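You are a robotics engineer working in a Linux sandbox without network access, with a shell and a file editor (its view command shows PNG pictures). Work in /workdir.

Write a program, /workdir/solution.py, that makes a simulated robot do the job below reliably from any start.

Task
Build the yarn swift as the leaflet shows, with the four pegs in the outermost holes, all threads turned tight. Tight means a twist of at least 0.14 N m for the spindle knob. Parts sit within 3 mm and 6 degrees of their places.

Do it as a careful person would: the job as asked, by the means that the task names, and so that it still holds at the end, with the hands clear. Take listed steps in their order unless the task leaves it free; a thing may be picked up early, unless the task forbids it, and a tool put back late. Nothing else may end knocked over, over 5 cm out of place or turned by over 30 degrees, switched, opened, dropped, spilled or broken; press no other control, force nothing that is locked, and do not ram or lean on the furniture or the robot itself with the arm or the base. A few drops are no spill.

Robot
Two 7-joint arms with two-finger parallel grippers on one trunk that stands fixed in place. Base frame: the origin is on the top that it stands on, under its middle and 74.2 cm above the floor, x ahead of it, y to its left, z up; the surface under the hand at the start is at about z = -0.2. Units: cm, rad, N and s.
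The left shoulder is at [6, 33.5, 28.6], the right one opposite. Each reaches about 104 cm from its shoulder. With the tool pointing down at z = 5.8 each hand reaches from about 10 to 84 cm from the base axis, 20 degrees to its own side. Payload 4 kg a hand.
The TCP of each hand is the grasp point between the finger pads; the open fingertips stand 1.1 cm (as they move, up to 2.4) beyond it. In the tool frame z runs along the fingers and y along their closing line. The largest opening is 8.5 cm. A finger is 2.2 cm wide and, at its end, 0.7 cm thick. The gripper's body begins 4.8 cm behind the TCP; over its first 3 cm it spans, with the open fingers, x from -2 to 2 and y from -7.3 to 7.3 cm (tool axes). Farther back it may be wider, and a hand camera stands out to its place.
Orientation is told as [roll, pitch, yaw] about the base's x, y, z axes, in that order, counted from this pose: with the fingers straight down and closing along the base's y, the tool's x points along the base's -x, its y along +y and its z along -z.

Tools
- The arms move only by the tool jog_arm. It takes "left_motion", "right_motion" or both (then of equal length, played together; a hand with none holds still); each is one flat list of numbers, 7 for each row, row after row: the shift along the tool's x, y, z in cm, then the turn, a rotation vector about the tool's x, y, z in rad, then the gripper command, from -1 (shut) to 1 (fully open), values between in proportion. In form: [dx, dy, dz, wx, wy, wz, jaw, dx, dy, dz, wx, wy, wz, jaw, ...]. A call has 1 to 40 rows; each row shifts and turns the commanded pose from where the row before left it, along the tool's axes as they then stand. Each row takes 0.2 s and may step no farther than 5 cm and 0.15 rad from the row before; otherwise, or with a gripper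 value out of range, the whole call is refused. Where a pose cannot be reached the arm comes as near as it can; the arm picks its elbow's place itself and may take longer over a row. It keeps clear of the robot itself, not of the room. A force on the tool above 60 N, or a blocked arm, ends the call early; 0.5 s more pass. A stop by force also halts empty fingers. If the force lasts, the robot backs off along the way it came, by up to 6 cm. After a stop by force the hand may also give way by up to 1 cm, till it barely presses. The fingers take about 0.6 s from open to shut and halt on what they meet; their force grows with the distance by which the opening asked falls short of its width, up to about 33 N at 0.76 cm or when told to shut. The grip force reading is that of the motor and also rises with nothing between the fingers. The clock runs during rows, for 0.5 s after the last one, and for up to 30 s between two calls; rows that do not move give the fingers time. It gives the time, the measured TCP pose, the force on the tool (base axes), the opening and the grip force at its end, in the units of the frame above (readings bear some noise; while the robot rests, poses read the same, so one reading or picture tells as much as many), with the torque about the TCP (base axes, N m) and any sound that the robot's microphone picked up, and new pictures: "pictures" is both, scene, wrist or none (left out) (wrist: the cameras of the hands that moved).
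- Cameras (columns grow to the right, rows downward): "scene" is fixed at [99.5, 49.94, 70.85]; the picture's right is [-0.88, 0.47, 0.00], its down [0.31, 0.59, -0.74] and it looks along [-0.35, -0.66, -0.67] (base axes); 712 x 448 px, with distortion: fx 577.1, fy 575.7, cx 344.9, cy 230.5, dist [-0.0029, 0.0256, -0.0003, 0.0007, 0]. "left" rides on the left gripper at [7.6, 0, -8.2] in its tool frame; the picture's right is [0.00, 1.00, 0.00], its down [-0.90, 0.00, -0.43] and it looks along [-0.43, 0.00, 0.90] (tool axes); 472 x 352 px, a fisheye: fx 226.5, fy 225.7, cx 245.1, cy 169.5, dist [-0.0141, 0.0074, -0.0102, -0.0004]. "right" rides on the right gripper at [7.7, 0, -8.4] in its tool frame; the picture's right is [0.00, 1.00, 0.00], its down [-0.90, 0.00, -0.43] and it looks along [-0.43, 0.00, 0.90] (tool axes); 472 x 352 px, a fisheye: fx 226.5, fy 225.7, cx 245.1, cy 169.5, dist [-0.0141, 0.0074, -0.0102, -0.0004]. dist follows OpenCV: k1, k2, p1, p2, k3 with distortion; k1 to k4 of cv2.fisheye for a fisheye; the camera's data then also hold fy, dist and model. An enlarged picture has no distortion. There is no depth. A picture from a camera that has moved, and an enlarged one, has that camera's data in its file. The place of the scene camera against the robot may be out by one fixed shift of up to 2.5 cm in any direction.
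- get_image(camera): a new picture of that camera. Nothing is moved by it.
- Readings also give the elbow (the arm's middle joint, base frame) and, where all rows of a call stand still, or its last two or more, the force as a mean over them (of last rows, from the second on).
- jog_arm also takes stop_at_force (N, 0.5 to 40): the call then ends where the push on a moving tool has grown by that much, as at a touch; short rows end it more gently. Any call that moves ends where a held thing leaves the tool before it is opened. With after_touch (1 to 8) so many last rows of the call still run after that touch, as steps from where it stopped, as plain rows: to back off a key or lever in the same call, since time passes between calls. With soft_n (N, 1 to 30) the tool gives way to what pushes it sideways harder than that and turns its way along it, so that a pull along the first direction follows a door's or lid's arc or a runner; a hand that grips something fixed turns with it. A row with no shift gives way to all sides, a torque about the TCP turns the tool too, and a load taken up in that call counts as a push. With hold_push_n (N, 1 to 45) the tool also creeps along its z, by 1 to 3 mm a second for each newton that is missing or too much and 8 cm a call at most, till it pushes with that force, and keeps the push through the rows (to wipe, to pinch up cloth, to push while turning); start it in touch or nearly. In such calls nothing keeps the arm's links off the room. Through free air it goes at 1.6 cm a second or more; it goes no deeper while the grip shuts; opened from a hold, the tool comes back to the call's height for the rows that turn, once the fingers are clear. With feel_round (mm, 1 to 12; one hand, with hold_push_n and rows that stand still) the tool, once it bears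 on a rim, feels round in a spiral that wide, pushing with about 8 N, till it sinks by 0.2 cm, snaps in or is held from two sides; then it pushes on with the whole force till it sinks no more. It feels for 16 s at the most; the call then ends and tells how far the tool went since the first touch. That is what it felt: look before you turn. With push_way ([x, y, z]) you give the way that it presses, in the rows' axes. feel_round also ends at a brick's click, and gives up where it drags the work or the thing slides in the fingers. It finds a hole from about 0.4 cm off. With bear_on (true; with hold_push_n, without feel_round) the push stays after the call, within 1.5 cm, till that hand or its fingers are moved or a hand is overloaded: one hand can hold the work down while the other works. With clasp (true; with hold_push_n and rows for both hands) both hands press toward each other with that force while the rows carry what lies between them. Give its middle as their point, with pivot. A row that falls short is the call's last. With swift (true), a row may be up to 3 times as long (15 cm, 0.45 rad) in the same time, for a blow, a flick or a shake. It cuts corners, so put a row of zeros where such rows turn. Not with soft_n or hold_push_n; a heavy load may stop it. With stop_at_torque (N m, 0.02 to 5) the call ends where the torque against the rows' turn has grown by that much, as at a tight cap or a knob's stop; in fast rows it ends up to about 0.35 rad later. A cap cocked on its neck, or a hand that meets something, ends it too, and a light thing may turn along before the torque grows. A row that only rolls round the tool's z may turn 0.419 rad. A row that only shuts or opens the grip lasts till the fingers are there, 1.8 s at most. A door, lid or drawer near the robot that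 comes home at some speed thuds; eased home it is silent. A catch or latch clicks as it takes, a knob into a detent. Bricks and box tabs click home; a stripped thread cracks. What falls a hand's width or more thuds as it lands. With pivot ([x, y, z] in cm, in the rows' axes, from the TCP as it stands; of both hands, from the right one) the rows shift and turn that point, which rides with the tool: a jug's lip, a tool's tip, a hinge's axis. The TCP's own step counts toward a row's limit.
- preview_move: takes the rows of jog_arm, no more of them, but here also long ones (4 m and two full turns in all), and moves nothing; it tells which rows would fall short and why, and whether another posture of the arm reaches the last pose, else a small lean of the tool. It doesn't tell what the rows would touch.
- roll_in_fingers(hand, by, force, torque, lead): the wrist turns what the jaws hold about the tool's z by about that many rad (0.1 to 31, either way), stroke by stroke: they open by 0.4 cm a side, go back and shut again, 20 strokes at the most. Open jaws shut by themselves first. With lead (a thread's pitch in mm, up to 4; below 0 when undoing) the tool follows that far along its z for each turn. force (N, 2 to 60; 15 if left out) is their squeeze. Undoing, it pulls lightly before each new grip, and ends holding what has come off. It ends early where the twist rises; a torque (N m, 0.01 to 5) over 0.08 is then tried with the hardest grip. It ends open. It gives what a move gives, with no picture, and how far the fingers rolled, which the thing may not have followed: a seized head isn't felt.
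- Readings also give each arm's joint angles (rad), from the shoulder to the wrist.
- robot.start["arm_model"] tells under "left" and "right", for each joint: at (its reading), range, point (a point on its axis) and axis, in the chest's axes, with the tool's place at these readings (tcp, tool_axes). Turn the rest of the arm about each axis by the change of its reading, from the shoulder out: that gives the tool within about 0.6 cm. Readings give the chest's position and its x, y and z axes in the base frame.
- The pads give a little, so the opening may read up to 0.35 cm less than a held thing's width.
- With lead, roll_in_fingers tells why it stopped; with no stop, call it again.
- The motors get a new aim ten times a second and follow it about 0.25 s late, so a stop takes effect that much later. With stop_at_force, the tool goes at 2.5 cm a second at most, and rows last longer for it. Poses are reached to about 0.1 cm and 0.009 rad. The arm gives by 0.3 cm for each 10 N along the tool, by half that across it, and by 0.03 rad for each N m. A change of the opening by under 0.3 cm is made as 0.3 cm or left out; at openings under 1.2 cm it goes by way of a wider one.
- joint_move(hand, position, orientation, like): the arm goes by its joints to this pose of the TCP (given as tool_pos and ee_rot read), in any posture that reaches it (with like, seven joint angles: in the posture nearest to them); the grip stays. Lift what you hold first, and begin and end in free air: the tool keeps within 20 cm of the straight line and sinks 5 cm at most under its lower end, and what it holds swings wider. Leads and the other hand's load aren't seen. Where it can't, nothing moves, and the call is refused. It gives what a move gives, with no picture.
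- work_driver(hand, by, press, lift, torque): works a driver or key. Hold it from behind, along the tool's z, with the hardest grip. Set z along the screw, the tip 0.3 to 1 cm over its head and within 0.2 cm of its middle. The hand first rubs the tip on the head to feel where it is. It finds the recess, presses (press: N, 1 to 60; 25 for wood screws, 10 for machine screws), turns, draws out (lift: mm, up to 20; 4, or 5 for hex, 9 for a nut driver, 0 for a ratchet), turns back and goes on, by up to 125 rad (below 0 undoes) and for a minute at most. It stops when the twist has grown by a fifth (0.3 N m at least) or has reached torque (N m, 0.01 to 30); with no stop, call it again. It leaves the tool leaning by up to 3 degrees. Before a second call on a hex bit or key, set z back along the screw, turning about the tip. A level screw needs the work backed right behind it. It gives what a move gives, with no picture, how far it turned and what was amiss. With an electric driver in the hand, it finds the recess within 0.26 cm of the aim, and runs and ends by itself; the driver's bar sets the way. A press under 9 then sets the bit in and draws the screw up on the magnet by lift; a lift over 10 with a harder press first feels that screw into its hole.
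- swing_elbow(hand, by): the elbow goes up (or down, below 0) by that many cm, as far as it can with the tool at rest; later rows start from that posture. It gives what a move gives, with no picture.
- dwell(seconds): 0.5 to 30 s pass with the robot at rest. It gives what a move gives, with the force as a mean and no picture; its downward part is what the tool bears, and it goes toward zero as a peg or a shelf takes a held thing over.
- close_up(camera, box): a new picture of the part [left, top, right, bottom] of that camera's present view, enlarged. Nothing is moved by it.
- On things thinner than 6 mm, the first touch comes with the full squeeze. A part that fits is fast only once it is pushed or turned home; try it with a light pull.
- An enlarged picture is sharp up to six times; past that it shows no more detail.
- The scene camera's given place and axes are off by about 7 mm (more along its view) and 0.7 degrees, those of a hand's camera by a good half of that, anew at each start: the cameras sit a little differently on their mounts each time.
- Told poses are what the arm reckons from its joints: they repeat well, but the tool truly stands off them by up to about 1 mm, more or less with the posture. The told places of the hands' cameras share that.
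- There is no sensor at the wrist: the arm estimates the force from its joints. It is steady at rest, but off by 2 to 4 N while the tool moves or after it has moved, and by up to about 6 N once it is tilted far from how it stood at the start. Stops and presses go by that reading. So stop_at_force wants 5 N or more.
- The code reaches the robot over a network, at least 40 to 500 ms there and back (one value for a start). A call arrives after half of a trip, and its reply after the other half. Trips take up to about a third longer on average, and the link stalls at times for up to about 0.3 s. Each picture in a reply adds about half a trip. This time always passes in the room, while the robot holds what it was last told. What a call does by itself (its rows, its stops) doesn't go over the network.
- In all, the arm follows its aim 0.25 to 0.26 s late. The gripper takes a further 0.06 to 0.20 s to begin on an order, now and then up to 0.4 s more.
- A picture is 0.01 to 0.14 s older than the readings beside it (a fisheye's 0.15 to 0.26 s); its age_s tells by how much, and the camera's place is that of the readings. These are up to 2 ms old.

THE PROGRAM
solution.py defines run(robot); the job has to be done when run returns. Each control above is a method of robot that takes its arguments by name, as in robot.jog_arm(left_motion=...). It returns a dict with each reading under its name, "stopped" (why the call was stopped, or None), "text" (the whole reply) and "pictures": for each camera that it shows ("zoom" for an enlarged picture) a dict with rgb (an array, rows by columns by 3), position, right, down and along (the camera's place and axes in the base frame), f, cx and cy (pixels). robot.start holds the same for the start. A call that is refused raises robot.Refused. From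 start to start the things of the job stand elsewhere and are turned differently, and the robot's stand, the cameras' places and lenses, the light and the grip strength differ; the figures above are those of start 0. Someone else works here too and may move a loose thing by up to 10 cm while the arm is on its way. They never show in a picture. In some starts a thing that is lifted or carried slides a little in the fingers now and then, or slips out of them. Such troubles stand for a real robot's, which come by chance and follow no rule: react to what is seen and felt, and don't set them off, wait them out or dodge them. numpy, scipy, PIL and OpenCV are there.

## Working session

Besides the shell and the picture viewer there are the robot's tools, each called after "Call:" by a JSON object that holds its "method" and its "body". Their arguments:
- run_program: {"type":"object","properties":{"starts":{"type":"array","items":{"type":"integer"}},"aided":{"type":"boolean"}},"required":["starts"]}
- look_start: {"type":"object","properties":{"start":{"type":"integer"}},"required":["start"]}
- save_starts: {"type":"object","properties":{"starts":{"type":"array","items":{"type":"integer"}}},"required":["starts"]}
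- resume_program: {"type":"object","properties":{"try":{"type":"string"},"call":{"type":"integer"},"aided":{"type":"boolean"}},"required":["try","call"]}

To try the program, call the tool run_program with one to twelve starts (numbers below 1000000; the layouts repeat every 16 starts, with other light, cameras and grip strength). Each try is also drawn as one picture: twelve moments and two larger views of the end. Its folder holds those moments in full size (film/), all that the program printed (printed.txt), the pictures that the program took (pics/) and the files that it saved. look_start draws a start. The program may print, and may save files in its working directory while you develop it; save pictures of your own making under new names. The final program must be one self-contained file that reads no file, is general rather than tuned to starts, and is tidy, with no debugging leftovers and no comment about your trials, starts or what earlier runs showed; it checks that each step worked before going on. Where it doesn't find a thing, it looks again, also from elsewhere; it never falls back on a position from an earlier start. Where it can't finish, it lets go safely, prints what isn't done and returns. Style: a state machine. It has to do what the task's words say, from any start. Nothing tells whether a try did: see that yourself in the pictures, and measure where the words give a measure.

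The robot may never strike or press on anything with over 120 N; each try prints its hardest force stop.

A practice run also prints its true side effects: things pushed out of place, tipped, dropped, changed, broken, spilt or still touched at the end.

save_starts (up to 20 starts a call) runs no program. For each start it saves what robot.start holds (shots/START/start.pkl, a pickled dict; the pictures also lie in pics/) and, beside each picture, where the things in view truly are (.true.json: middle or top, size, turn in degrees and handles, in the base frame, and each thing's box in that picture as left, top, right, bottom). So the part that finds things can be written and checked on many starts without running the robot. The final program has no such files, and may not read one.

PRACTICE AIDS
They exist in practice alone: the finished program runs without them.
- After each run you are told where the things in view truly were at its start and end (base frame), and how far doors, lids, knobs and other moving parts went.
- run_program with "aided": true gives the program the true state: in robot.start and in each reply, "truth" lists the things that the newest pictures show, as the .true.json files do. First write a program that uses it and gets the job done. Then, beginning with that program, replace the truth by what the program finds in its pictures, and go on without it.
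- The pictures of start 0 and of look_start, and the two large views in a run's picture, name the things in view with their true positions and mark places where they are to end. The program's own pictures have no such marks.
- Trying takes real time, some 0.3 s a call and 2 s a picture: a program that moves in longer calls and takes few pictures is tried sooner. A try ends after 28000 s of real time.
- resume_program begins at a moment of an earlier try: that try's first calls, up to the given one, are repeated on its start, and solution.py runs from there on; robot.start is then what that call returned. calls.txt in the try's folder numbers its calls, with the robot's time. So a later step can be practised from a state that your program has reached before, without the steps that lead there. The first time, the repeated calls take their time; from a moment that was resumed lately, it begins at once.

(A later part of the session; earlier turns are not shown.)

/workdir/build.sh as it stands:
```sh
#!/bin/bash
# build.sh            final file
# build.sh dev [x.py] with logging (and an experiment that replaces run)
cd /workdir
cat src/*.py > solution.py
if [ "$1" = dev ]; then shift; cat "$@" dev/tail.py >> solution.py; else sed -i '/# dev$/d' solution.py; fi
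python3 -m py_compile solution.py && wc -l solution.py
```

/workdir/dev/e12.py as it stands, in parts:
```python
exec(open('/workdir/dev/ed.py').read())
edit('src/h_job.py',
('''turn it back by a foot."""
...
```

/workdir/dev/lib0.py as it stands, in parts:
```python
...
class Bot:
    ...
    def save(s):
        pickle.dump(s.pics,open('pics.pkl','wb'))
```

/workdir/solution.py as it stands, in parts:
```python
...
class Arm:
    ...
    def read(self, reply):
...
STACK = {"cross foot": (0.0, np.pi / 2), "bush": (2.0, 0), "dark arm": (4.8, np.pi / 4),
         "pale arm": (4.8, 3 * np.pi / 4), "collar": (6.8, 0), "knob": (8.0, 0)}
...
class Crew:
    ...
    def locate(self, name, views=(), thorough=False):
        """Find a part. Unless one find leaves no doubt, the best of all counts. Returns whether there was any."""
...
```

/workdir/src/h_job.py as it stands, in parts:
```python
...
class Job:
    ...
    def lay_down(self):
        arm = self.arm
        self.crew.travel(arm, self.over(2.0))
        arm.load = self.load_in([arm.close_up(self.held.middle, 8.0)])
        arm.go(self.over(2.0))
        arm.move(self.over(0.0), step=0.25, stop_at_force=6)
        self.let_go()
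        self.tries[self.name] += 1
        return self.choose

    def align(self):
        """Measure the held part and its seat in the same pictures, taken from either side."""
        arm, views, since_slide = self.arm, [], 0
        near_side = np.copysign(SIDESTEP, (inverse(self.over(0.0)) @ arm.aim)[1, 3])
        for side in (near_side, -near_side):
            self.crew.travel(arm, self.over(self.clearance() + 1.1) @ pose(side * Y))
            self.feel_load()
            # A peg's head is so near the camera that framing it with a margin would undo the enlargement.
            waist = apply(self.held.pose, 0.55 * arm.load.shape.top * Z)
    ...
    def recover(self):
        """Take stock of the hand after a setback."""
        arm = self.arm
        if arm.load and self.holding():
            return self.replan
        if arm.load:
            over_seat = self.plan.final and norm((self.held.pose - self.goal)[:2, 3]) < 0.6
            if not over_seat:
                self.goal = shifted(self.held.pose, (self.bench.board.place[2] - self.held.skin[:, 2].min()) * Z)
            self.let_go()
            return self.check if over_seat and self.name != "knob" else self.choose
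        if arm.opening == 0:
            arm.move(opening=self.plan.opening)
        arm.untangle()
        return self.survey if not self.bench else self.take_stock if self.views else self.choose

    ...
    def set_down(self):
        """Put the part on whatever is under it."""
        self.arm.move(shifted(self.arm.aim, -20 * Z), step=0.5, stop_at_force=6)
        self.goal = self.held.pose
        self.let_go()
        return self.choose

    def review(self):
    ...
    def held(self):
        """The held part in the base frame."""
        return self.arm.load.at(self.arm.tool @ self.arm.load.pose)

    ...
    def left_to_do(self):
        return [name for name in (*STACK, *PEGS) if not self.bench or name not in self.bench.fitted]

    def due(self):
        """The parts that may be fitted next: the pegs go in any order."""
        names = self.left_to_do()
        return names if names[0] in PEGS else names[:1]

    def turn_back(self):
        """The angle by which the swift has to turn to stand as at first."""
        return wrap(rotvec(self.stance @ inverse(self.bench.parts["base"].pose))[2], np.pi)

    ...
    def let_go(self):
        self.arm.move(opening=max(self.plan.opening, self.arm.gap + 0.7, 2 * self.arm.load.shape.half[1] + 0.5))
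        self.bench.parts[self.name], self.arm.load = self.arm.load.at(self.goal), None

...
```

View /workdir/runs/068_start594/film.png

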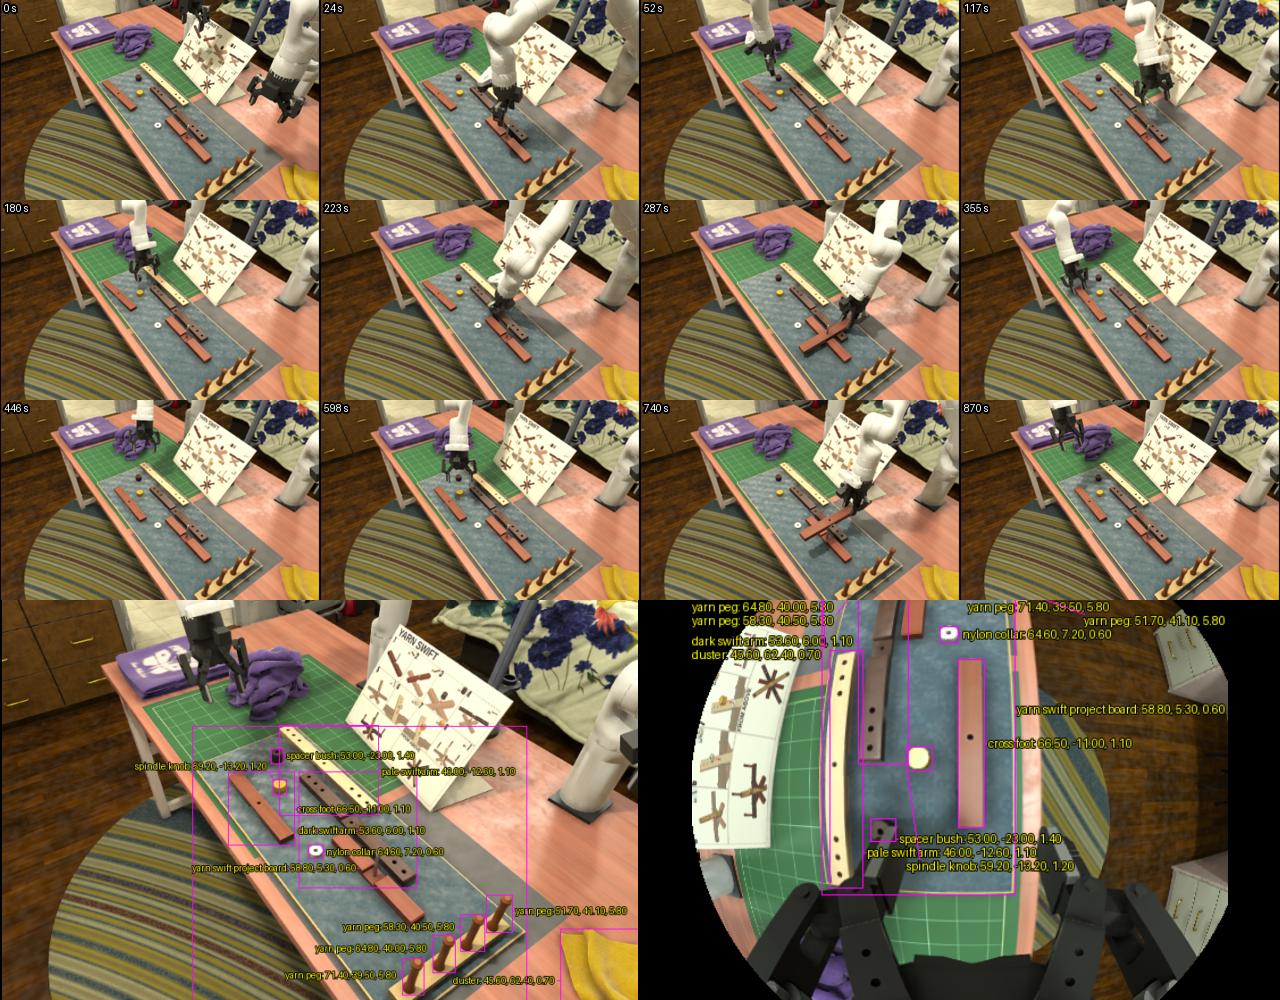

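```bash
cd /workdir && sed -n 68,135p runs/068_start594/calls.txt | tr '\n' ';'; ls runs/068_start594/pics | grep png | tr '\n' ' '; cat dev/common.py | head -80; cat src/e_arm.py
```

```text
68 200.3 s close_up;69 211.0 s jog_arm;70 216.0 s jog_arm;71 216.2 s get_image;72 217.4 s jog_arm;73 220.1 s jog_arm;74 221.4 s jog_arm;75 222.8 s jog_arm;76 224.1 s jog_arm;77 225.4 s jog_arm;78 226.6 s jog_arm;79 229.1 s jog_arm;80 229.3 s close_up;81 231.5 s jog_arm;82 231.7 s close_up;83 239.1 s jog_arm;84 241.4 s jog_arm;85 241.6 s close_up;86 243.9 s jog_arm;87 244.1 s close_up;88 253.7 s jog_arm;89 256.4 s jog_arm;90 258.9 s jog_arm;91 259.1 s get_image;92 260.4 s jog_arm;93 263.1 s jog_arm;94 264.4 s jog_arm;95 265.7 s jog_arm;96 272.4 s jog_arm;97 272.6 s close_up;98 275.2 s jog_arm;99 275.4 s close_up;100 277.3 s jog_arm;101 278.6 s jog_arm;102 281.3 s jog_arm;103 281.5 s close_up;104 287.0 s jog_arm;105 288.5 s jog_arm;106 291.6 s jog_arm;107 293.3 s jog_arm;108 293.5 s close_up;109 295.9 s jog_arm;110 296.2 s close_up;111 298.6 s jog_arm;112 299.9 s jog_arm;113 302.6 s jog_arm;114 302.8 s close_up;115 308.3 s jog_arm;116 309.8 s jog_arm;117 312.9 s jog_arm;118 314.6 s jog_arm;119 314.8 s close_up;120 317.1 s jog_arm;121 317.3 s close_up;122 319.3 s jog_arm;123 320.6 s jog_arm;124 323.3 s jog_arm;125 323.5 s close_up;126 329.1 s jog_arm;127 330.6 s jog_arm;128 333.7 s jog_arm;129 337.3 s jog_arm;130 337.5 s close_up;131 339.9 s jog_arm;132 340.1 s close_up;133 345.6 s jog_arm;134 347.9 s jog_arm;135 350.2 s jog_arm;000_left.png 000_right.png 000_scene.png 003_left.png 006_right.png 010_left.png 013_left.png 015_left.png 018_left.png 020_left.png 024_right.png 027_right.png 029_right.png 032_right.png 034_right.png 037_right.png 039_right.png 042_right.png 045_zoom.png 047_zoom.png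 050_zoom.png 052_zoom.png 055_zoom.png 057_zoom.png 060_zoom.png 062_zoom.png 065_zoom.png 067_zoom.png 070_zoom.png 072_zoom.png 075_zoom.png 077_zoom.png 079_zoom.png 082_zoom.png 084_zoom.png 087_zoom.png 091_left.png 101_zoom.png 103_zoom.png 107_zoom.png 109_zoom.png 114_right.png 121_zoom.png 123_zoom.png 127_zoom.png 133_zoom.png 135_zoom.png 140_zoom.png 145_zoom.png 147_zoom.png 152_zoom.png 158_zoom.png 160_zoom.png 164_zoom.png 171_zoom.png 173_zoom.png 175_zoom.png 177_zoom.png 180_right.png 182_zoom.png 184_zoom.png 186_zoom.png 188_zoom.png 191_zoom.png 193_zoom.png 195_right.png 197_zoom.png 199_zoom.png 202_zoom.png 204_zoom.png 206_right.png 208_right.png 211_right.png 213_right.png 215_right.png 219_left.png 221_left.png 227_right.png 233_zoom.png 236_zoom.png 240_zoom.png 246_zoom.png 248_zoom.png 252_zoom.png 258_zoom.png 260_zoom.png 264_zoom.png 270_zoom.png 272_zoom.png 275_zoom.png 277_zoom.png 282_left.png 288_zoom.png 291_zoom.png 295_zoom.png 300_zoom.png 302_zoom.png 306_zoom.png 312_zoom.png 314_zoom.png 317_zoom.png 323_zoom.png 325_zoom.png 329_zoom.png 331_zoom.png 334_left.png 340_zoom.png 342_zoom.png 346_zoom.png 352_zoom.png 354_zoom.png 358_zoom.png 363_zoom.png 365_zoom.png 368_zoom.png 375_zoom.png 377_zoom.png 380_zoom.png 382_zoom.png 387_right.png 394_zoom.png 396_zoom.png 400_zoom.png 405_zoom.png 407_zoom.png 411_zoom.png import glob,pickle,sys,time,json
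import numpy as np
sys.path.insert(0,'/workdir')
np.set_printoptions(precision=3,suppress=True,linewidth=170)
for f in sorted(glob.glob('/workdir/src/*.py')):
    exec(compile(open(f).read(),f,'exec'),globals())
from mont import mont
from tr import truth
from PIL import Image
def rpose(r,h): return pose(r[h+'_tool_pos'],Rotation.from_euler('xyz',r[h+'_ee_rot']).as_matrix()@np.diag([-1.,1,-1]))
def u8(x): return np.clip(x,0,255).astype(np.uint8)
def things(t): return t['things'] if isinstance(t,dict) else t
def load(run,fix=None):
    """views of a logged run"""
    start,log=pickle.load(open(glob.glob(f'/workdir/runs/{run}')[0]+'/log.pkl','rb'))
    out=[];last=start;tr=start.get('truth')
    for i,(name,kw,r,tag) in enumerate([('start',{},start,'start')]+log):
        if 'left_tool_pos' in r: last=r
        tr=r.get('truth',tr)
        for k,p in r.get('pictures',{}).items():
            h=kw['camera'] if k=='zoom' else k
            if h=='scene': continue
            v=View(p,fix[h] if fix else np.eye(4),rpose(last,h),last[h+'_finger_gap']); v.side=h; v.tag=tag; v.truth=tr and things(tr); v.call=i
            out.append(v)
    return out
def tboard(T):
    b=[t for t in T if 'project' in t['name']][0]; z=[t for t in T if t['name']=='swift base'][0]['foot_top_z'][0]
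    return pose(at_height(b['centre'],z),Z*np.radians(b['yaw'])),b['size'][0]/82
def draw(v,bodies,others=(),k=1,crop=None):
    im=cv2.resize(u8(v.rgb),None,fx=k,fy=k,interpolation=cv2.INTER_CUBIC); allp=[]
    for b in bodies:
        p,_=edges_in_sight(b,v,[o for o in list(others)+list(bodies) if o is not b])
        for q in v.project(p)[0]:
            q=((q+.5)*k-.5).round().astype(int); allp.append(q); im[max(q[1]-1,0):q[1]+1,max(q[0]-1,0):q[0]+1]=(0,255,0)
    if crop and allp:
        c=np.clip(np.mean(allp,0).astype(int),crop//2,np.array(im.shape[1::-1])-crop//2); im=im[c[1]-crop//2:c[1]+crop//2,c[0]-crop//2:c[0]+crop//2]
    return im
NAMES={'swift base':'base','cross foot':'cross foot','spacer bush':'bush','dark swift arm':'dark arm','pale swift arm':'pale arm','nylon collar':'collar','spindle knob':'knob','yarn peg':'peg'}
def tbody(t,K):
    sh=K[NAMES[t['name']]]; return Body(sh,pose(np.array(t['centre'])-sh.middle*(4.6 if 'base' in t['name'] else 1),Z*np.radians(t['yaw'])))
def calibrated(run,st):
    V=load(run); B,s=tboard(truth(st)); K=kit(s); fix={}
    for h in('left','right'): fix[h],z=calibrate([v for v in V if v.side==h and v.tag=='survey'],Body(K['board'],B))
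    return load(run,fix),B,s
def note(*w): print(*w)
def surveyed(run):
    fix,B,s=pickle.load(open('/workdir/dev/cal.pkl','rb'))[run]
    return load(run,fix),B,s
def mosaic(V,frame,hx,hy,step=.1):
    pts=grid(frame,hx,hy,step); acc=0;w=1e-9
    for v in V:
        im,ok=v.from_above(pts); k=(ok*v.merit(pts)**6)[...,None]; acc=acc+k*im; w=w+k
    return u8(acc/w)[::-1]
def ran(run):
    fix,B,s=pickle.load(open(glob.glob(f'/workdir/runs/{run}')[0]+'/cal.pkl','rb'))
    return load(run,fix),B,s
def calls(run,a=0,b=None):
    start,log=pickle.load(open(glob.glob(f'/workdir/runs/{run}')[0]+'/log.pkl','rb'))
    for i,(n,kw,r,tag) in list(enumerate(log,1))[a:b]:
        if 'time_s' not in r or n in('close_up','get_image'): continue
        h=kw.get('hand') or ('left' if 'left_motion' in kw else 'right' if 'right_motion' in kw else h)
        print(i,n[:4],h[0],len(kw.get(h+'_motion',[]))//7,r['time_s'],r[h+'_tool_pos'],r[h+'_finger_gap'],r[h+'_force'],np.round(r[h+'_joint angles'],1),(r['stopped'] or '')[:50],tag if isinstance(tag,str) else '')
def rlog(run): return pickle.load(open(glob.glob(f'/workdir/runs/{run}')[0]+'/log.pkl','rb'))[1]
def tdict(r): return {NAMES[t['name']]:t for t in things(r.get('truth') or []) if t['name'] in NAMES}
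sys.path.insert(0,'/workdir/dev')
from snap import Replay
@lru_cache(1)
def _log(run): d='/workdir/runs/'+run; return pickle.load(open(d+'/log.pkl','rb')),pickle.load(open(d+'/snap.pkl','rb'))
def steps(run,word): return [i for i,(t,_) in _log(run)[1].items() if t.startswith(word)]
def job_at(run,i):
    """the job as it was before the step that began at call i, and that step's views"""
    (start,log),S=_log(run); tag,s=S[i]; j=Job(Replay(start,log,i)); b=j.bench=j.crew.bench=Bench(Body(kit(s['scale'])['board'],s['board']),s['scale'])
    b.parts={n:Body(b.kit[kind_of(n)],p) for n,p in s['parts'].items()}; b.fitted=list(s['fitted']); A={a.side:a for a in j.crew.arms}
    for h in A: vars(A[h]).update(s['arms'][h])
    j.crew.active=A[s['active']]; j.name,j.goal,j.drift=s['name'],s['goal'],s.get('drift',pose())
    if s['plan']: j.plan=Plan(**dict(s['plan'],arm=A[s['plan']['arm']]))
    if s['load'] is not None: j.arm.load=Body(b.kit[kind_of(j.name)],s['load']); b.parts.pop(j.name,None)
    V=[]; end=min([k for k in S if k>i]+[len(log)]); last=start
    for k,(n,kw,r,_) in enumerate(log[:end]):
        if 'left_tool_pos' in r: last=r
# ---------------------------------------------------------------- arms

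WIDE_OPEN = 8.5
UPPER_ARM, FOREARM, WRIST = 42.1, 31.45, 31.0
REACH = UPPER_ARM + FOREARM - 1.2
LOWEST_ELBOW = 36.5
FINGER_TINT = (0.06, 0.1)


def split(tool):
    """A tool's attitude as the heading of its camera side and a swing from straight down."""
    lean = swing(-Z, tool[:3, 2])
    return bearing(pose(turn=-lean)[:3, :3] @ tool[:3, 0]), lean


def blend(a, b, share):
    step = inverse(a) @ b
    return a @ pose(share * step[:3, 3], share * rotvec(step))


class Arm:
    """One arm with its gripper and camera.

    `aim` is the commanded pose, `tool` the read one, `load` the held part in the tool's frame.
    """

    def __init__(self, robot, side):
        self.robot, self.side = robot, side
        self.sign = 1 if side == "left" else -1
        start = robot.start
        first_joint, second_joint = start["arm_model"][side]["point"][:2]
        self.shoulder = at_height(first_joint, second_joint[2]) + start["chest position"]
        self.opening, self.fix, self.load, self.cast = WIDE_OPEN, np.eye(4), None, np.zeros(3)
        self.read(start)
        self.aim = self.tool
        self.first_view = self.view_of(start["pictures"][side])
        self.mount = inverse(self.tool) @ self.first_view.told
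        fingers = np.vstack([body.core for body in finger_bodies(self.gap)[2:]])
        self.cast[1:] = self.first_view.colour_at(apply(self.tool, fingers))[1:] - FINGER_TINT

    def read(self, reply):
        reading = lambda name: np.array(reply[f"{self.side}_{name}"])
        turn = Rotation.from_euler("xyz", reading("ee_rot")).as_matrix() @ np.diag([-1, 1, -1])
        self.tool = pose(reading("tool_pos"), turn)
        self.gap, self.moment = float(reading("finger_gap")), reading("moment")
        self.force = reading("force")  # dev
        self.joints, self.elbow = reading("joint angles"), reading("elbow")
        self.roll = -self.sign * self.joints[6]
        return reply

    def twist(self, tool):
        """About the last joint's angle; it is zero with the camera away from the shoulder."""
        wrist = apply(tool, -WRIST * Z) - self.shoulder
        return wrap(split(tool)[0] - bearing(wrist))

    def strain(self, tool, leeway=0.0):
        """How awkward a pose is, with leeway to either side and above; infinite where it is out of reach."""
        wrist = apply(tool, -WRIST * Z) - self.shoulder
        stretch = norm(wrist + np.copysign(leeway, wrist @ tool[:3, 1]) * tool[:3, 1] + 2 * leeway * Z)
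        twist, across = abs(self.twist(tool)), -self.sign * tool[1, 3]
        if norm(wrist) < 28 + leeway / 2 or stretch > REACH or twist > 2.4 or across > 32:
            return np.inf
        elbow = self.highest_elbow(tool)
        bend = norm(swing(self.shoulder + wrist - elbow, tool[:3, 2]))
        if bend > 1.95 or elbow[2] < LOWEST_ELBOW:
            return np.inf
        excess = np.maximum([stretch - 66, 0.4 - bend, across - 15, LOWEST_ELBOW + 8 - elbow[2]], 0)
        return 0.1 * twist ** 2 + excess @ (excess[0] / 30, 3, 0.05, excess[3] / 6)

    def highest_elbow(self, tool):
        wrist = apply(tool, -WRIST * Z) - self.shoulder
        cosine = (UPPER_ARM ** 2 + wrist @ wrist - FOREARM ** 2) / (2 * UPPER_ARM * norm(wrist))
        slope = np.arcsin(unit(wrist)[2]) + np.arccos(min(cosine, 1))
        return self.shoulder + UPPER_ARM * (np.cos(slope) * compass(bearing(wrist)) + np.sin(slope) * Z)

    def route(self, start, goals, step=4.5):
        """Poses a row apart that lead through the goals, without winding the wrist over its stop."""
        poses, twist = [start], self.twist(start)
        if start is self.aim:
            twist = self.roll + wrap(twist - self.roll)
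        for goal in goals:
            origin = poses[-1]
            (heading, lean), (last_heading, last_lean) = split(origin), split(goal)
            turn = self.twist(goal) - twist
            twist += turn
            turn += wrap(last_heading - heading - turn)
            shift = goal[:3, 3] - origin[:3, 3]
            rows = int(max(norm(shift) / step, np.hypot(turn, norm(last_lean - lean)) / 0.14)) + 1
            while True:
                leg = [pose(origin[:3, 3] + k * shift, lean + k * (last_lean - lean))
                       @ tool_pose((0, 0, 0), heading + k * turn) for k in np.linspace(0, 1, rows + 1)]
                if max(norm(rotvec(inverse(a) @ b)) for a, b in zip(leg, leg[1:])) < 0.149:
                    break
                rows += 1
            poses += leg[1:]
        return poses[1:]

    def move(self, *goals, step=4.5, opening=None, rest=0, **options):
        """Go through the goals. Returns why the robot stopped early, or None."""
        poses = self.route(self.aim, goals, step)
        poses += [poses[-1] if poses else self.aim] * rest
        return self.follow(poses or [self.aim], opening, **options)

    def go(self, *goals, **options):
        """A move that has to arrive."""
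        stopped = self.move(*goals, rest=1, **options)
        if stopped:
            raise Setback(stopped)

    def follow(self, poses, opening=None, **options):
        if opening is not None:
            self.opening = np.clip(opening, 0, WIDE_OPEN)
        for first in range(0, len(poses), 40):
            path = [self.aim] + poses[first:first + 40]
            steps = [inverse(a) @ b for a, b in zip(path, path[1:])]
            rows = [[*s[:3, 3], *rotvec(s), 2 * self.opening / WIDE_OPEN - 1] for s in steps]
            motion = {f"{self.side}_motion": np.round(rows, 6).ravel().tolist()}
            stopped = self.read(self.robot.jog_arm(**motion, **options))["stopped"]
            if stopped:
                self.aim = self.tool
                return stopped
            short = norm((path[-1] - self.tool)[:3, 3])
            self.aim = blend(path[-1], self.tool, 0.3 if short < 0.5 else 1.0)
            if short > 1.5:
                return "the arm fell short"
        return None

    def screw(self, axis, by, pace, **options):
        """Turn clockwise about an upright axis by `pace` a row. Bearing down keeps the work from turning along."""
        angles = np.r_[0, 0, np.arange(0, by, pace)]
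        self.move(*[turn_about(axis, -angle * Z) @ self.aim for angle in angles], rest=1, hold_push_n=13, **options)

    def steady_torque(self):
        self.read(self.robot.dwell(seconds=1.0))
        self.aim = self.tool
        return self.moment[2]

    def cruise(self, poses):
        """A long move in free air. A low elbow is raised on the way, to keep it off the leaflet."""
        legs = 1 if self.highest_elbow(poses[-1])[2] > LOWEST_ELBOW + 18 else len(poses) // 9 + 1
        for leg in np.array_split(poses, legs):
            self.go(*leg)
            room = self.highest_elbow(self.tool)[2] - self.elbow[2]
            if self.elbow[2] - room < LOWEST_ELBOW + 10 and room > 1.2:
                self.read(self.robot.swing_elbow(hand=self.side, by=float(room)))
                note("elbow", self.side, round(room, 1), self.elbow, self.highest_elbow(self.tool), (self.tool - self.aim)[:3, 3])  # dev

    def wrist_flipped(self):
        """Whether the wrist has turned over, as it can when it passes close to straight, or is at its stop."""
        return self.joints[5] < min(0, abs(self.joints[4]) - 2.2) or abs(self.roll) > 3

    def untangle(self):
        """Bring a shoulder or wrist that has turned over back to its usual posture, high in free air."""
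        if self.joints[1] > 0.05 and abs(self.joints[2]) < 1.3 and not self.wrist_flipped():
            return
        unwound = turn_about(self.aim[:3, 3], (np.clip(self.roll, -2.5, 2.5) - self.roll) * Z) @ self.aim
        self.go(unwound, shifted(unwound, max(0, 33 - unwound[2, 3]) * Z))
        self.read(self.robot.joint_move(hand=self.side, position=[50, 30 * self.sign, 33], orientation=[0, 0, np.pi],
                                        like=[0, 0.4, 0, 1.4, 0, 1.3, 0]))
        self.aim = self.tool

    def hull(self):
        """Points all over the hand, opened wide if it is empty, and all over its load as it may sag."""
        points = list(hand_skin(round(self.gap)))
        if not self.load:
            return np.vstack([*points, *hand_skin(WIDE_OPEN)])
        skin, up = self.load.skin, self.tool[2, :3]
        return np.vstack([*points, skin, skin - np.outer(0.5 + 0.2 * norm(np.cross(skin, up)), up)])

    def view_of(self, picture):
        return View(picture, self.fix, self.tool, self.gap, self.load, self.cast)

    def look(self):
        return self.view_of(self.robot.get_image(camera=self.side)["pictures"][self.side])

    def close_up(self, points, margin):
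        """An enlarged picture that takes in the points and a margin (cm) round them."""
        eye = self.tool @ self.mount @ self.fix
        points = np.reshape(points, (-1, 3))
        pixels, _ = self.first_view.project(apply(self.first_view.pose @ inverse(eye), points))
        size = np.array(self.first_view.rgb.shape[1::-1])
        rim = margin * self.first_view.focal[0] / norm(points - eye[:3, 3]).min()
        half = np.clip(np.ptp(pixels, axis=0).max() / 2 + rim, 40, 140)
        middle = np.clip((pixels.min(0) + pixels.max(0)) / 2, half, size - half)
        box = np.r_[middle - half, middle + half].astype(int).tolist()
        return self.view_of(self.robot.close_up(camera=self.side, box=box)["pictures"]["zoom"])

    def viewpoint(self, point, distance, twist, lean):
        """A tool pose from which the camera looks at the point, drawn in until it is in reach."""
        tool = tool_pose(point, bearing(point - self.shoulder) + twist, lean)
        tool = shifted(tool, point - apply(tool @ self.mount, distance * Z))
        for _ in range(40):
            wrist = apply(tool, -WRIST * Z) - self.shoulder
            if norm(wrist) < REACH - 3:
                break
            tool = shifted(tool, -compass(bearing(wrist)))
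        return tool

    def rest_pose(self):
        return tool_pose(self.shoulder + (40, 17 * self.sign, 7), -0.6 * self.sign)
```

```bash
cd /workdir && sed -n 200,420p src/f_bench.py
```

```text
# ---------------------------------------------------------------- planning

LEANS = (0.0, 0.15, 0.35, 0.55, 0.8, -0.3, -0.55, -0.8, 1.0, -1.0, 1.3, -1.3, 1.57, -1.57, 2.35, -2.35)
LEANS_AT_FOOT = (0.45, -0.45, 0.55, -0.55, 0.8, -0.8)
SIDESTEP = 4.0
BEST_LEAN = {"collar": 0.15, "knob": 0.0}


@dataclass
class Plan:
    """The tool poses at which to pick a part and to put it: in its final place, aside, or round the spindle."""
    cost: float
    arm: Arm
    pick: np.ndarray
    put: np.ndarray
    opening: float
    final: bool = False
    turning: tuple = ()


def grip_width(shape, across=Y):
    if isinstance(shape, Bar):
        return 2 * shape.half[np.argmax(np.abs(across))]
    return 2 * (shape.radius - shape.distance(np.array([shape.radius * X + shape.top / 2 * Z]))[0])


def pinches(name, shape, final):
    """Where a part may be taken, the best place first."""
    if isinstance(shape, Bar):
        return [shape.middle - offset * X for offset in (0.0, 3.9, 6.0, 9.0)[final:]]
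    return [share * shape.top * Z for share in ((0.38, 0.5, 0.65) if name in PEGS else (0.5,))]


@lru_cache(maxsize=None)
def grips(name, shape, final):
    """Tool poses in a part's frame, with their costs, in series from deep to shallow."""
    leans, shifts = ((0.0,), (0.0,)) if final and name == "knob" else (LEANS, (0.0, 0.5, -0.5))
    places, width, found = pinches(name, shape, final), grip_width(shape), []

    def spares_head(grip):
        """Pads or knuckles that pinch a peg's head can't hold its neck."""
        head = apply(inverse(grip), 0.885 * shape.top * Z)
        return abs(head[0]) > 1.75 and apply(grip, hand_skin(width)[0])[:, 2].max() < 0.8 * shape.top

    for lean, place, shift in product(leans, places, shifts):
        cost = 2 * abs(lean - BEST_LEAN.get(kind_of(name), 0.35)) + 0.4 * (norm(place - places[0]) + abs(shift))
        series = [(cost + 3 * (0.8 - depth) ** 2, tool_pose(place, 0, lean) @ pose((shift, 0, depth - fingertip(width))))
                  for depth in np.arange(0.8, -0.35, -0.1)]
        found.append([(cost, grip) for cost, grip in series if name not in PEGS or spares_head(grip)])
    return sorted(filter(None, found), key=lambda series: series[0][0])


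def symmetries(name, shape):
    """The turns that leave a part as it was."""
    spins = [pose(turn=2 * np.pi * k * Z) for k in np.linspace(0, 1, 2 if isinstance(shape, Bar) else 24, False)]
    if name in ("bush", "collar"):
        spins += [pose(shape.top * Z, np.pi * X) @ spin for spin in spins]
    return spins


def leeway(final):
    """The room to move that the arm needs round a pose: it looks at a final place from either side."""
    return SIDESTEP if final else 1.0


def crowding(relief, tool, width):
    """The cost of having the hand at a pose, and the opening that there is room for."""
    fingers, _ = hand_skin(width)
    if relief.lift(apply(tool, fingers), 0.2, 0.24) < 0:
        for cost, play, beside in ((0.0, 1.6, 1.0), (0.4, 1.6, 0.4), (1.5, 0.7, 0.2)):
            fingers, rest = (apply(tool, points) for points in hand_skin(width + play))
            if relief.lift(fingers, beside, 0.24) < 0 and relief.lift(rest, 1.2, 0.9) < 0:
                return cost, width + play
    return np.inf, None


def best_stance(arm, frames, grip, relief, width, leeway=0.0):
    """Of a part's like poses, the one that suits a grip best: cost, that pose's number, opening."""
    best = np.inf, None, None
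    for number, frame in enumerate(frames):
        tool = frame @ grip
        if tool[2, 2] < -0.5:
            cost = arm.strain(tool, leeway) + 2 * abs(tool[2, 1]) + 0.5 * (1 + tool[2, 2])
            if cost < best[0]:
                extra, opening = crowding(relief, tool, width)
                if cost + extra < best[0]:
                    best = cost + extra, number, opening
    return best


def cheapest(plans):
    return min((plan for plan in plans if plan and plan.cost < np.inf), key=lambda plan: plan.cost, default=None)


def plan_move(arms, relief, name, body, goals, final):
    """The best way to bring a part to one of the goals in one grip, or None."""
    turns, width, plans = symmetries(name, body.shape), grip_width(body.shape), []
    starts, ends = [body.pose @ turn for turn in turns], [goal @ turn for goal in goals for turn in turns]

    def attempt(arm, cost, grip):
        pick_cost, pick, opening = best_stance(arm, starts, grip, relief, width)
        put_cost, put, room = best_stance(arm, ends * (pick is not None), grip, relief, width, leeway(final))
        if put is None:
            return None
        return Plan(cost + pick_cost + put_cost, arm, starts[pick] @ grip, ends[put] @ grip, min(opening, room), final)

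    for series, arm in product(grips(name, body.shape, final), arms):
        if any(plan.cost < series[0][0] for plan in plans):
            break
        if attempt(arm, *series[-1]):
            plans.append(next(filter(None, (attempt(arm, *grip) for grip in series))))
    return cheapest(plans)


def overturned(body):
    """Whether it is a bar on its side or back."""
    return isinstance(body.shape, Bar) and tilt(body.pose) > 0.9


def second_grip(shape):
    """The tool pose, in a bar's frame, at which one hand takes it from the other."""
    return tool_pose(shape.middle - 5 * X + (fingertip(grip_width(shape)) - 0.6) * Z, 0)


def plan_hand_over(arms, relief, name, body, goals):
    """A plan to hold an overturned bar out, with its top towards a hand that can take it to one of the goals."""
    shape, hand, plans = body.shape, np.vstack(hand_skin(WIDE_OPEN)), []
    starts, second = [body.pose @ turn for turn in symmetries(name, shape)], second_grip(shape)
    ends = [goal @ turn for goal in goals for turn in symmetries(name, shape)]
    onward = {arm: min(9, best_stance(arm, ends, second, relief, grip_width(shape), SIDESTEP)[0]) for arm in arms}
    for (giver, taker), angle, lean, depth in product((arms, arms[::-1]), (np.pi / 2, np.pi), LEANS[:6], (0.6, 0.2, -0.2)):
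        roll = -giver.sign * angle * X
        grip = turn_about(shape.middle, roll) @ tool_pose(shape.middle + 5 * X, 0, lean)
        width = grip_width(shape, grip[:3, 1])
        grip = grip @ pose((depth - fingertip(width)) * Z)
        cost, pick, opening = best_stance(giver, starts, grip, relief, width)
        other_hand = apply(inverse(grip) @ second, hand)
        if pick is None or any(box_distance(other_hand, *box).min() < 2 for box in hand_boxes(WIDE_OPEN)):
            continue
        hull = np.vstack([shape.skin, apply(grip, hand), apply(second, hand)])
        for ahead in (45, 50, 55, 60):
            held = pose(ahead * X, -roll / 2)
            held = shifted(held, max(22, relief.lift(apply(held, hull), 4.0, 4.0)) * Z)
            effort = giver.strain(held @ grip, 4.0) + taker.strain(held @ second, 4.0) + onward[taker] + held[2, 3] / 5
            plans.append(Plan(cost + abs(lean) - depth + effort, giver, starts[pick] @ grip, held @ grip, opening))
    return cheapest(plans)


def plan_for(arms, bench, name, due):
    """A plan to fit a part or, where it isn't due or one grip won't do, to lay it down better. Else None."""
    if bench.under_cross(name):
        return None
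    body, relief = bench.parts[name], bench.relief(name)
    seats = bench.seats(name)[:1] if due else [bench.as_in_leaflet(name).pose]
    if overturned(body):
        return plan_hand_over(arms, relief, name, body, seats * due + bench.lay_bys(name))

    def plan(start, goals, final=False):
        return plan_move(arms, relief, name, body.at(start), goals, final)

    def by_lay_by(turns):
        lay_bys, options = bench.lay_bys(name), []
        upright = [lay_by for lay_by in lay_bys if tilt(lay_by) < 0.1]
        for lay_by in lay_bys:
            if options and tilt(lay_by) > 0.1 and upright:
                break
            onward = plan(lay_by, seats, True) or tilt(lay_by) > 0.1 and plan(lay_by, upright)
            for turn in turns if onward else ():
                found = plan(body.turned(turn).pose, [shifted(lay_by, norm(turn) * body.shape.half[1] * Z)])
                if found:
                    found.cost += onward.cost + 3 * norm(turn) ** 0.3
                    options.append(found)
        return cheapest(options)

    # A part at the end of the arms' reach is gripped as if it leaned less away from them, or even
    # towards them; it settles when let go.
    up, slanting = body.pose[:3, 2], 0.1 < tilt(body.pose) < 0.7
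    straighter = [share * swing(up, Z) for share in ((0, 0.5, 0.75, 1.0) if slanting else (0,))]
    nearer = [swing(up, unit(Z - lean * X)) for lean in (0.06, 0.12, 0.2, 0.3) if tilt(body.pose) + lean < 0.48]
    return due and plan(body.pose, seats, True) or by_lay_by(straighter) or nearer and by_lay_by(nearer) or None


def plan_turn(arms, bench, names, angle):
    """A plan to turn the cross or the whole swift by one of its bars, if that is worth it and nothing is in the way."""
    if not names or abs(angle) < 0.06:
        return None
    turns = [turn_about(bench.axis, share * angle * Z) for share in np.linspace(0, 1, 31)]
    skin, loose, plans = bench.joined(names).skin, bench.without(*bench.fitted), []
    off_felt = skin[skin[:, 2] > bench.axis[2] + 0.7]
    room = [distance_to(loose, apply(turn, off_felt)).min() for turn in turns]
    if min(room) < min(room[0], 0.4):
        return None
    for name in names[:2]:
        bar, before, after = bench.parts[name].solids()[0], bench.relief(name), bench.with_turned(names, angle).relief(name)
        width, (radius, leans) = grip_width(bar.shape), (9, (0,)) if name in ARMS else (10.5, LEANS_AT_FOOT)
        for arm, offset, heading, lean in product(arms, (radius, -radius), (0, np.pi), leans):
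            pick = bar.pose @ tool_pose(bar.shape.middle + offset * X, heading, lean)
            pick = pick @ pose((0.5 - 0.9 * abs(lean) - fingertip(width)) * Z)
            (pick_cost, opening), (put_cost, _) = crowding(before, pick, width), crowding(after, turns[-1] @ pick, width)
            strain = sum(arm.strain(turn @ pick, leeway(False)) for turn in turns[::15])
            plans.append(Plan(pick_cost + put_cost + strain, arm, pick, turns[-1] @ pick, opening, turning=tuple(names)))
    return cheapest(plans)


def plan_drag(arms, bench, name):
    """A plan to roll or draw a part a little into the open, with the shut fingers on top of it."""
    body, relief, way, plans = bench.parts[name], bench.relief(name), bench.way_into_open(name), []
    edges = body.edges(body.middle + 30 * Z)[:, :3]
    to_end = body.shape.half.max() * body.pose[:3, np.argmax(body.shape.half)]
    for arm, end, angle in product(arms, (0, 1, -1), np.arange(8) * np.pi / 4):
        top = edges[np.argmax(edges[:, 2] - 0.05 * norm(edges - body.middle - end * to_end))]
        place = top + 0.5 * unit(at_height(body.middle - top, 0)) + (fingertip(0) + 0.5) * Z
        pick = tool_pose(place, bearing(way) + angle)
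        put = shifted(pick, 2 * way)
        cost = sum(arm.strain(tool) + crowding(relief, tool, 0)[0] for tool in (pick, put))
        plans.append(Plan(cost + abs(end) + 4 * abs(np.sin(angle)), arm, pick, put, 0))
    return cheapest(plans)
```

```bash
cd /workdir && python3 - <<'E'
from PIL import Image
import glob
d='runs/068_start594/pics/'
names=['050_zoom','052_zoom','079_zoom','082_zoom','084_zoom','087_zoom','091_left','101_zoom','103_zoom','107_zoom','109_zoom','114_right']
W=400
sheet=Image.new('RGB',(4*W,3*W))
for i,n in enumerate(names):
    im=Image.open(d+n+'.png').convert('RGB'); im.thumbnail((W,W)); sheet.paste(im,(i%4*W,i//4*W))
sheet.save('v/s594.png')
E
```

```text
(no output)
```

View /workdir/v/s594.png

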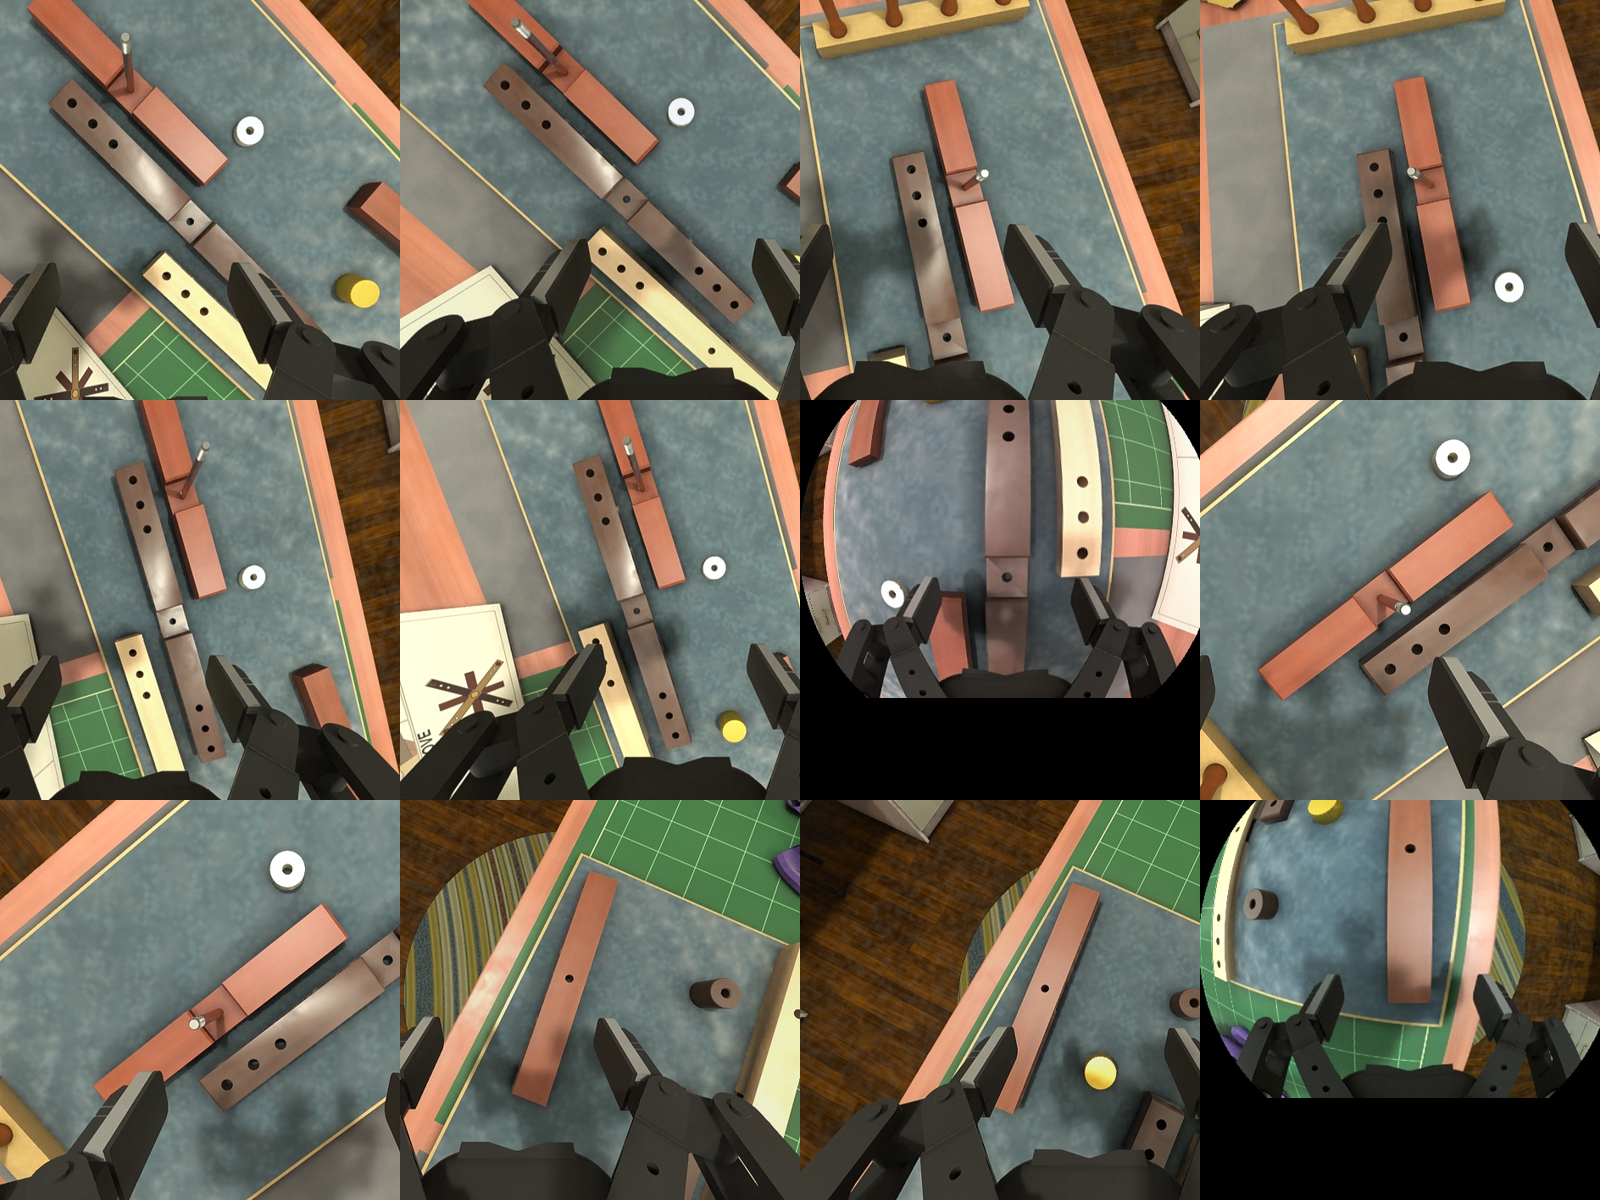

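```bash
cd /workdir && python3 - <<'E'
p='src/h_job.py'
s=open(p).read()
def rep(a,b):
    global s
    assert s.count(a)==1,(a,s.count(a)); s=s.replace(a,b)
rep('''        self.let_go()
        self.tries[self.name] += 1
        return self.choose

    def align(self):''','''        self.let_go()
        self.tries[self.name] += 1
        return self.track

    def track(self):
        """See where a part that was laid aside or lost has come to lie and, after several tries, where the others are."""
        for name in self.waiting():
            if name == self.name or self.tries[self.name] > 2:
                self.crew.locate(name)
        return self.choose

    def align(self):''')
rep('''            return self.check if over_seat and self.name != "knob" else self.choose
''','''            return self.check if over_seat and self.name != "knob" else self.track
''')
rep('''        self.goal = self.held.pose
        self.let_go()
        return self.choose
''','''        self.goal = self.held.pose
        self.let_go()
        return self.track
''')
rep('''    def turn_back(self):''','''    def waiting(self):
        """The parts that go on the spindle after the one that is due."""
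        return [name for name in self.left_to_do()[1:] if name in STACK]

    def turn_back(self):''')
open(p,'w').write(s)
E
./build.sh && awk 'length>130' solution.py; grep -n 'note(\|# dev\|_S\[' solution.py; diff solution.py bak/solution_068.py; cp solution.py bak/solution_069.py; rm -rf bak/src_069; cp -r src bak/src_069
```

```text
2142 solution.py
1829,1835d1828
<         return self.track
< 
<     def track(self):
<         """See where a part that was laid aside or lost has come to lie and, after several tries, where the others are."""
<         for name in self.waiting():
<             if name == self.name or self.tries[self.name] > 2:
<                 self.crew.locate(name)
1950c1943
<             return self.check if over_seat and self.name != "knob" else self.track
---
>             return self.check if over_seat and self.name != "knob" else self.choose
1976c1969
<         return self.track
---
>         return self.choose
2034,2037d2026
< 
<     def waiting(self):
<         """The parts that go on the spindle after the one that is due."""
<         return [name for name in self.left_to_do()[1:] if name in STACK]
```

```bash
cd /workdir && cmp solution.py bak/solution_069.py && ls runs | tail -3
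```

```text
068_start592
068_start593
068_start594
```

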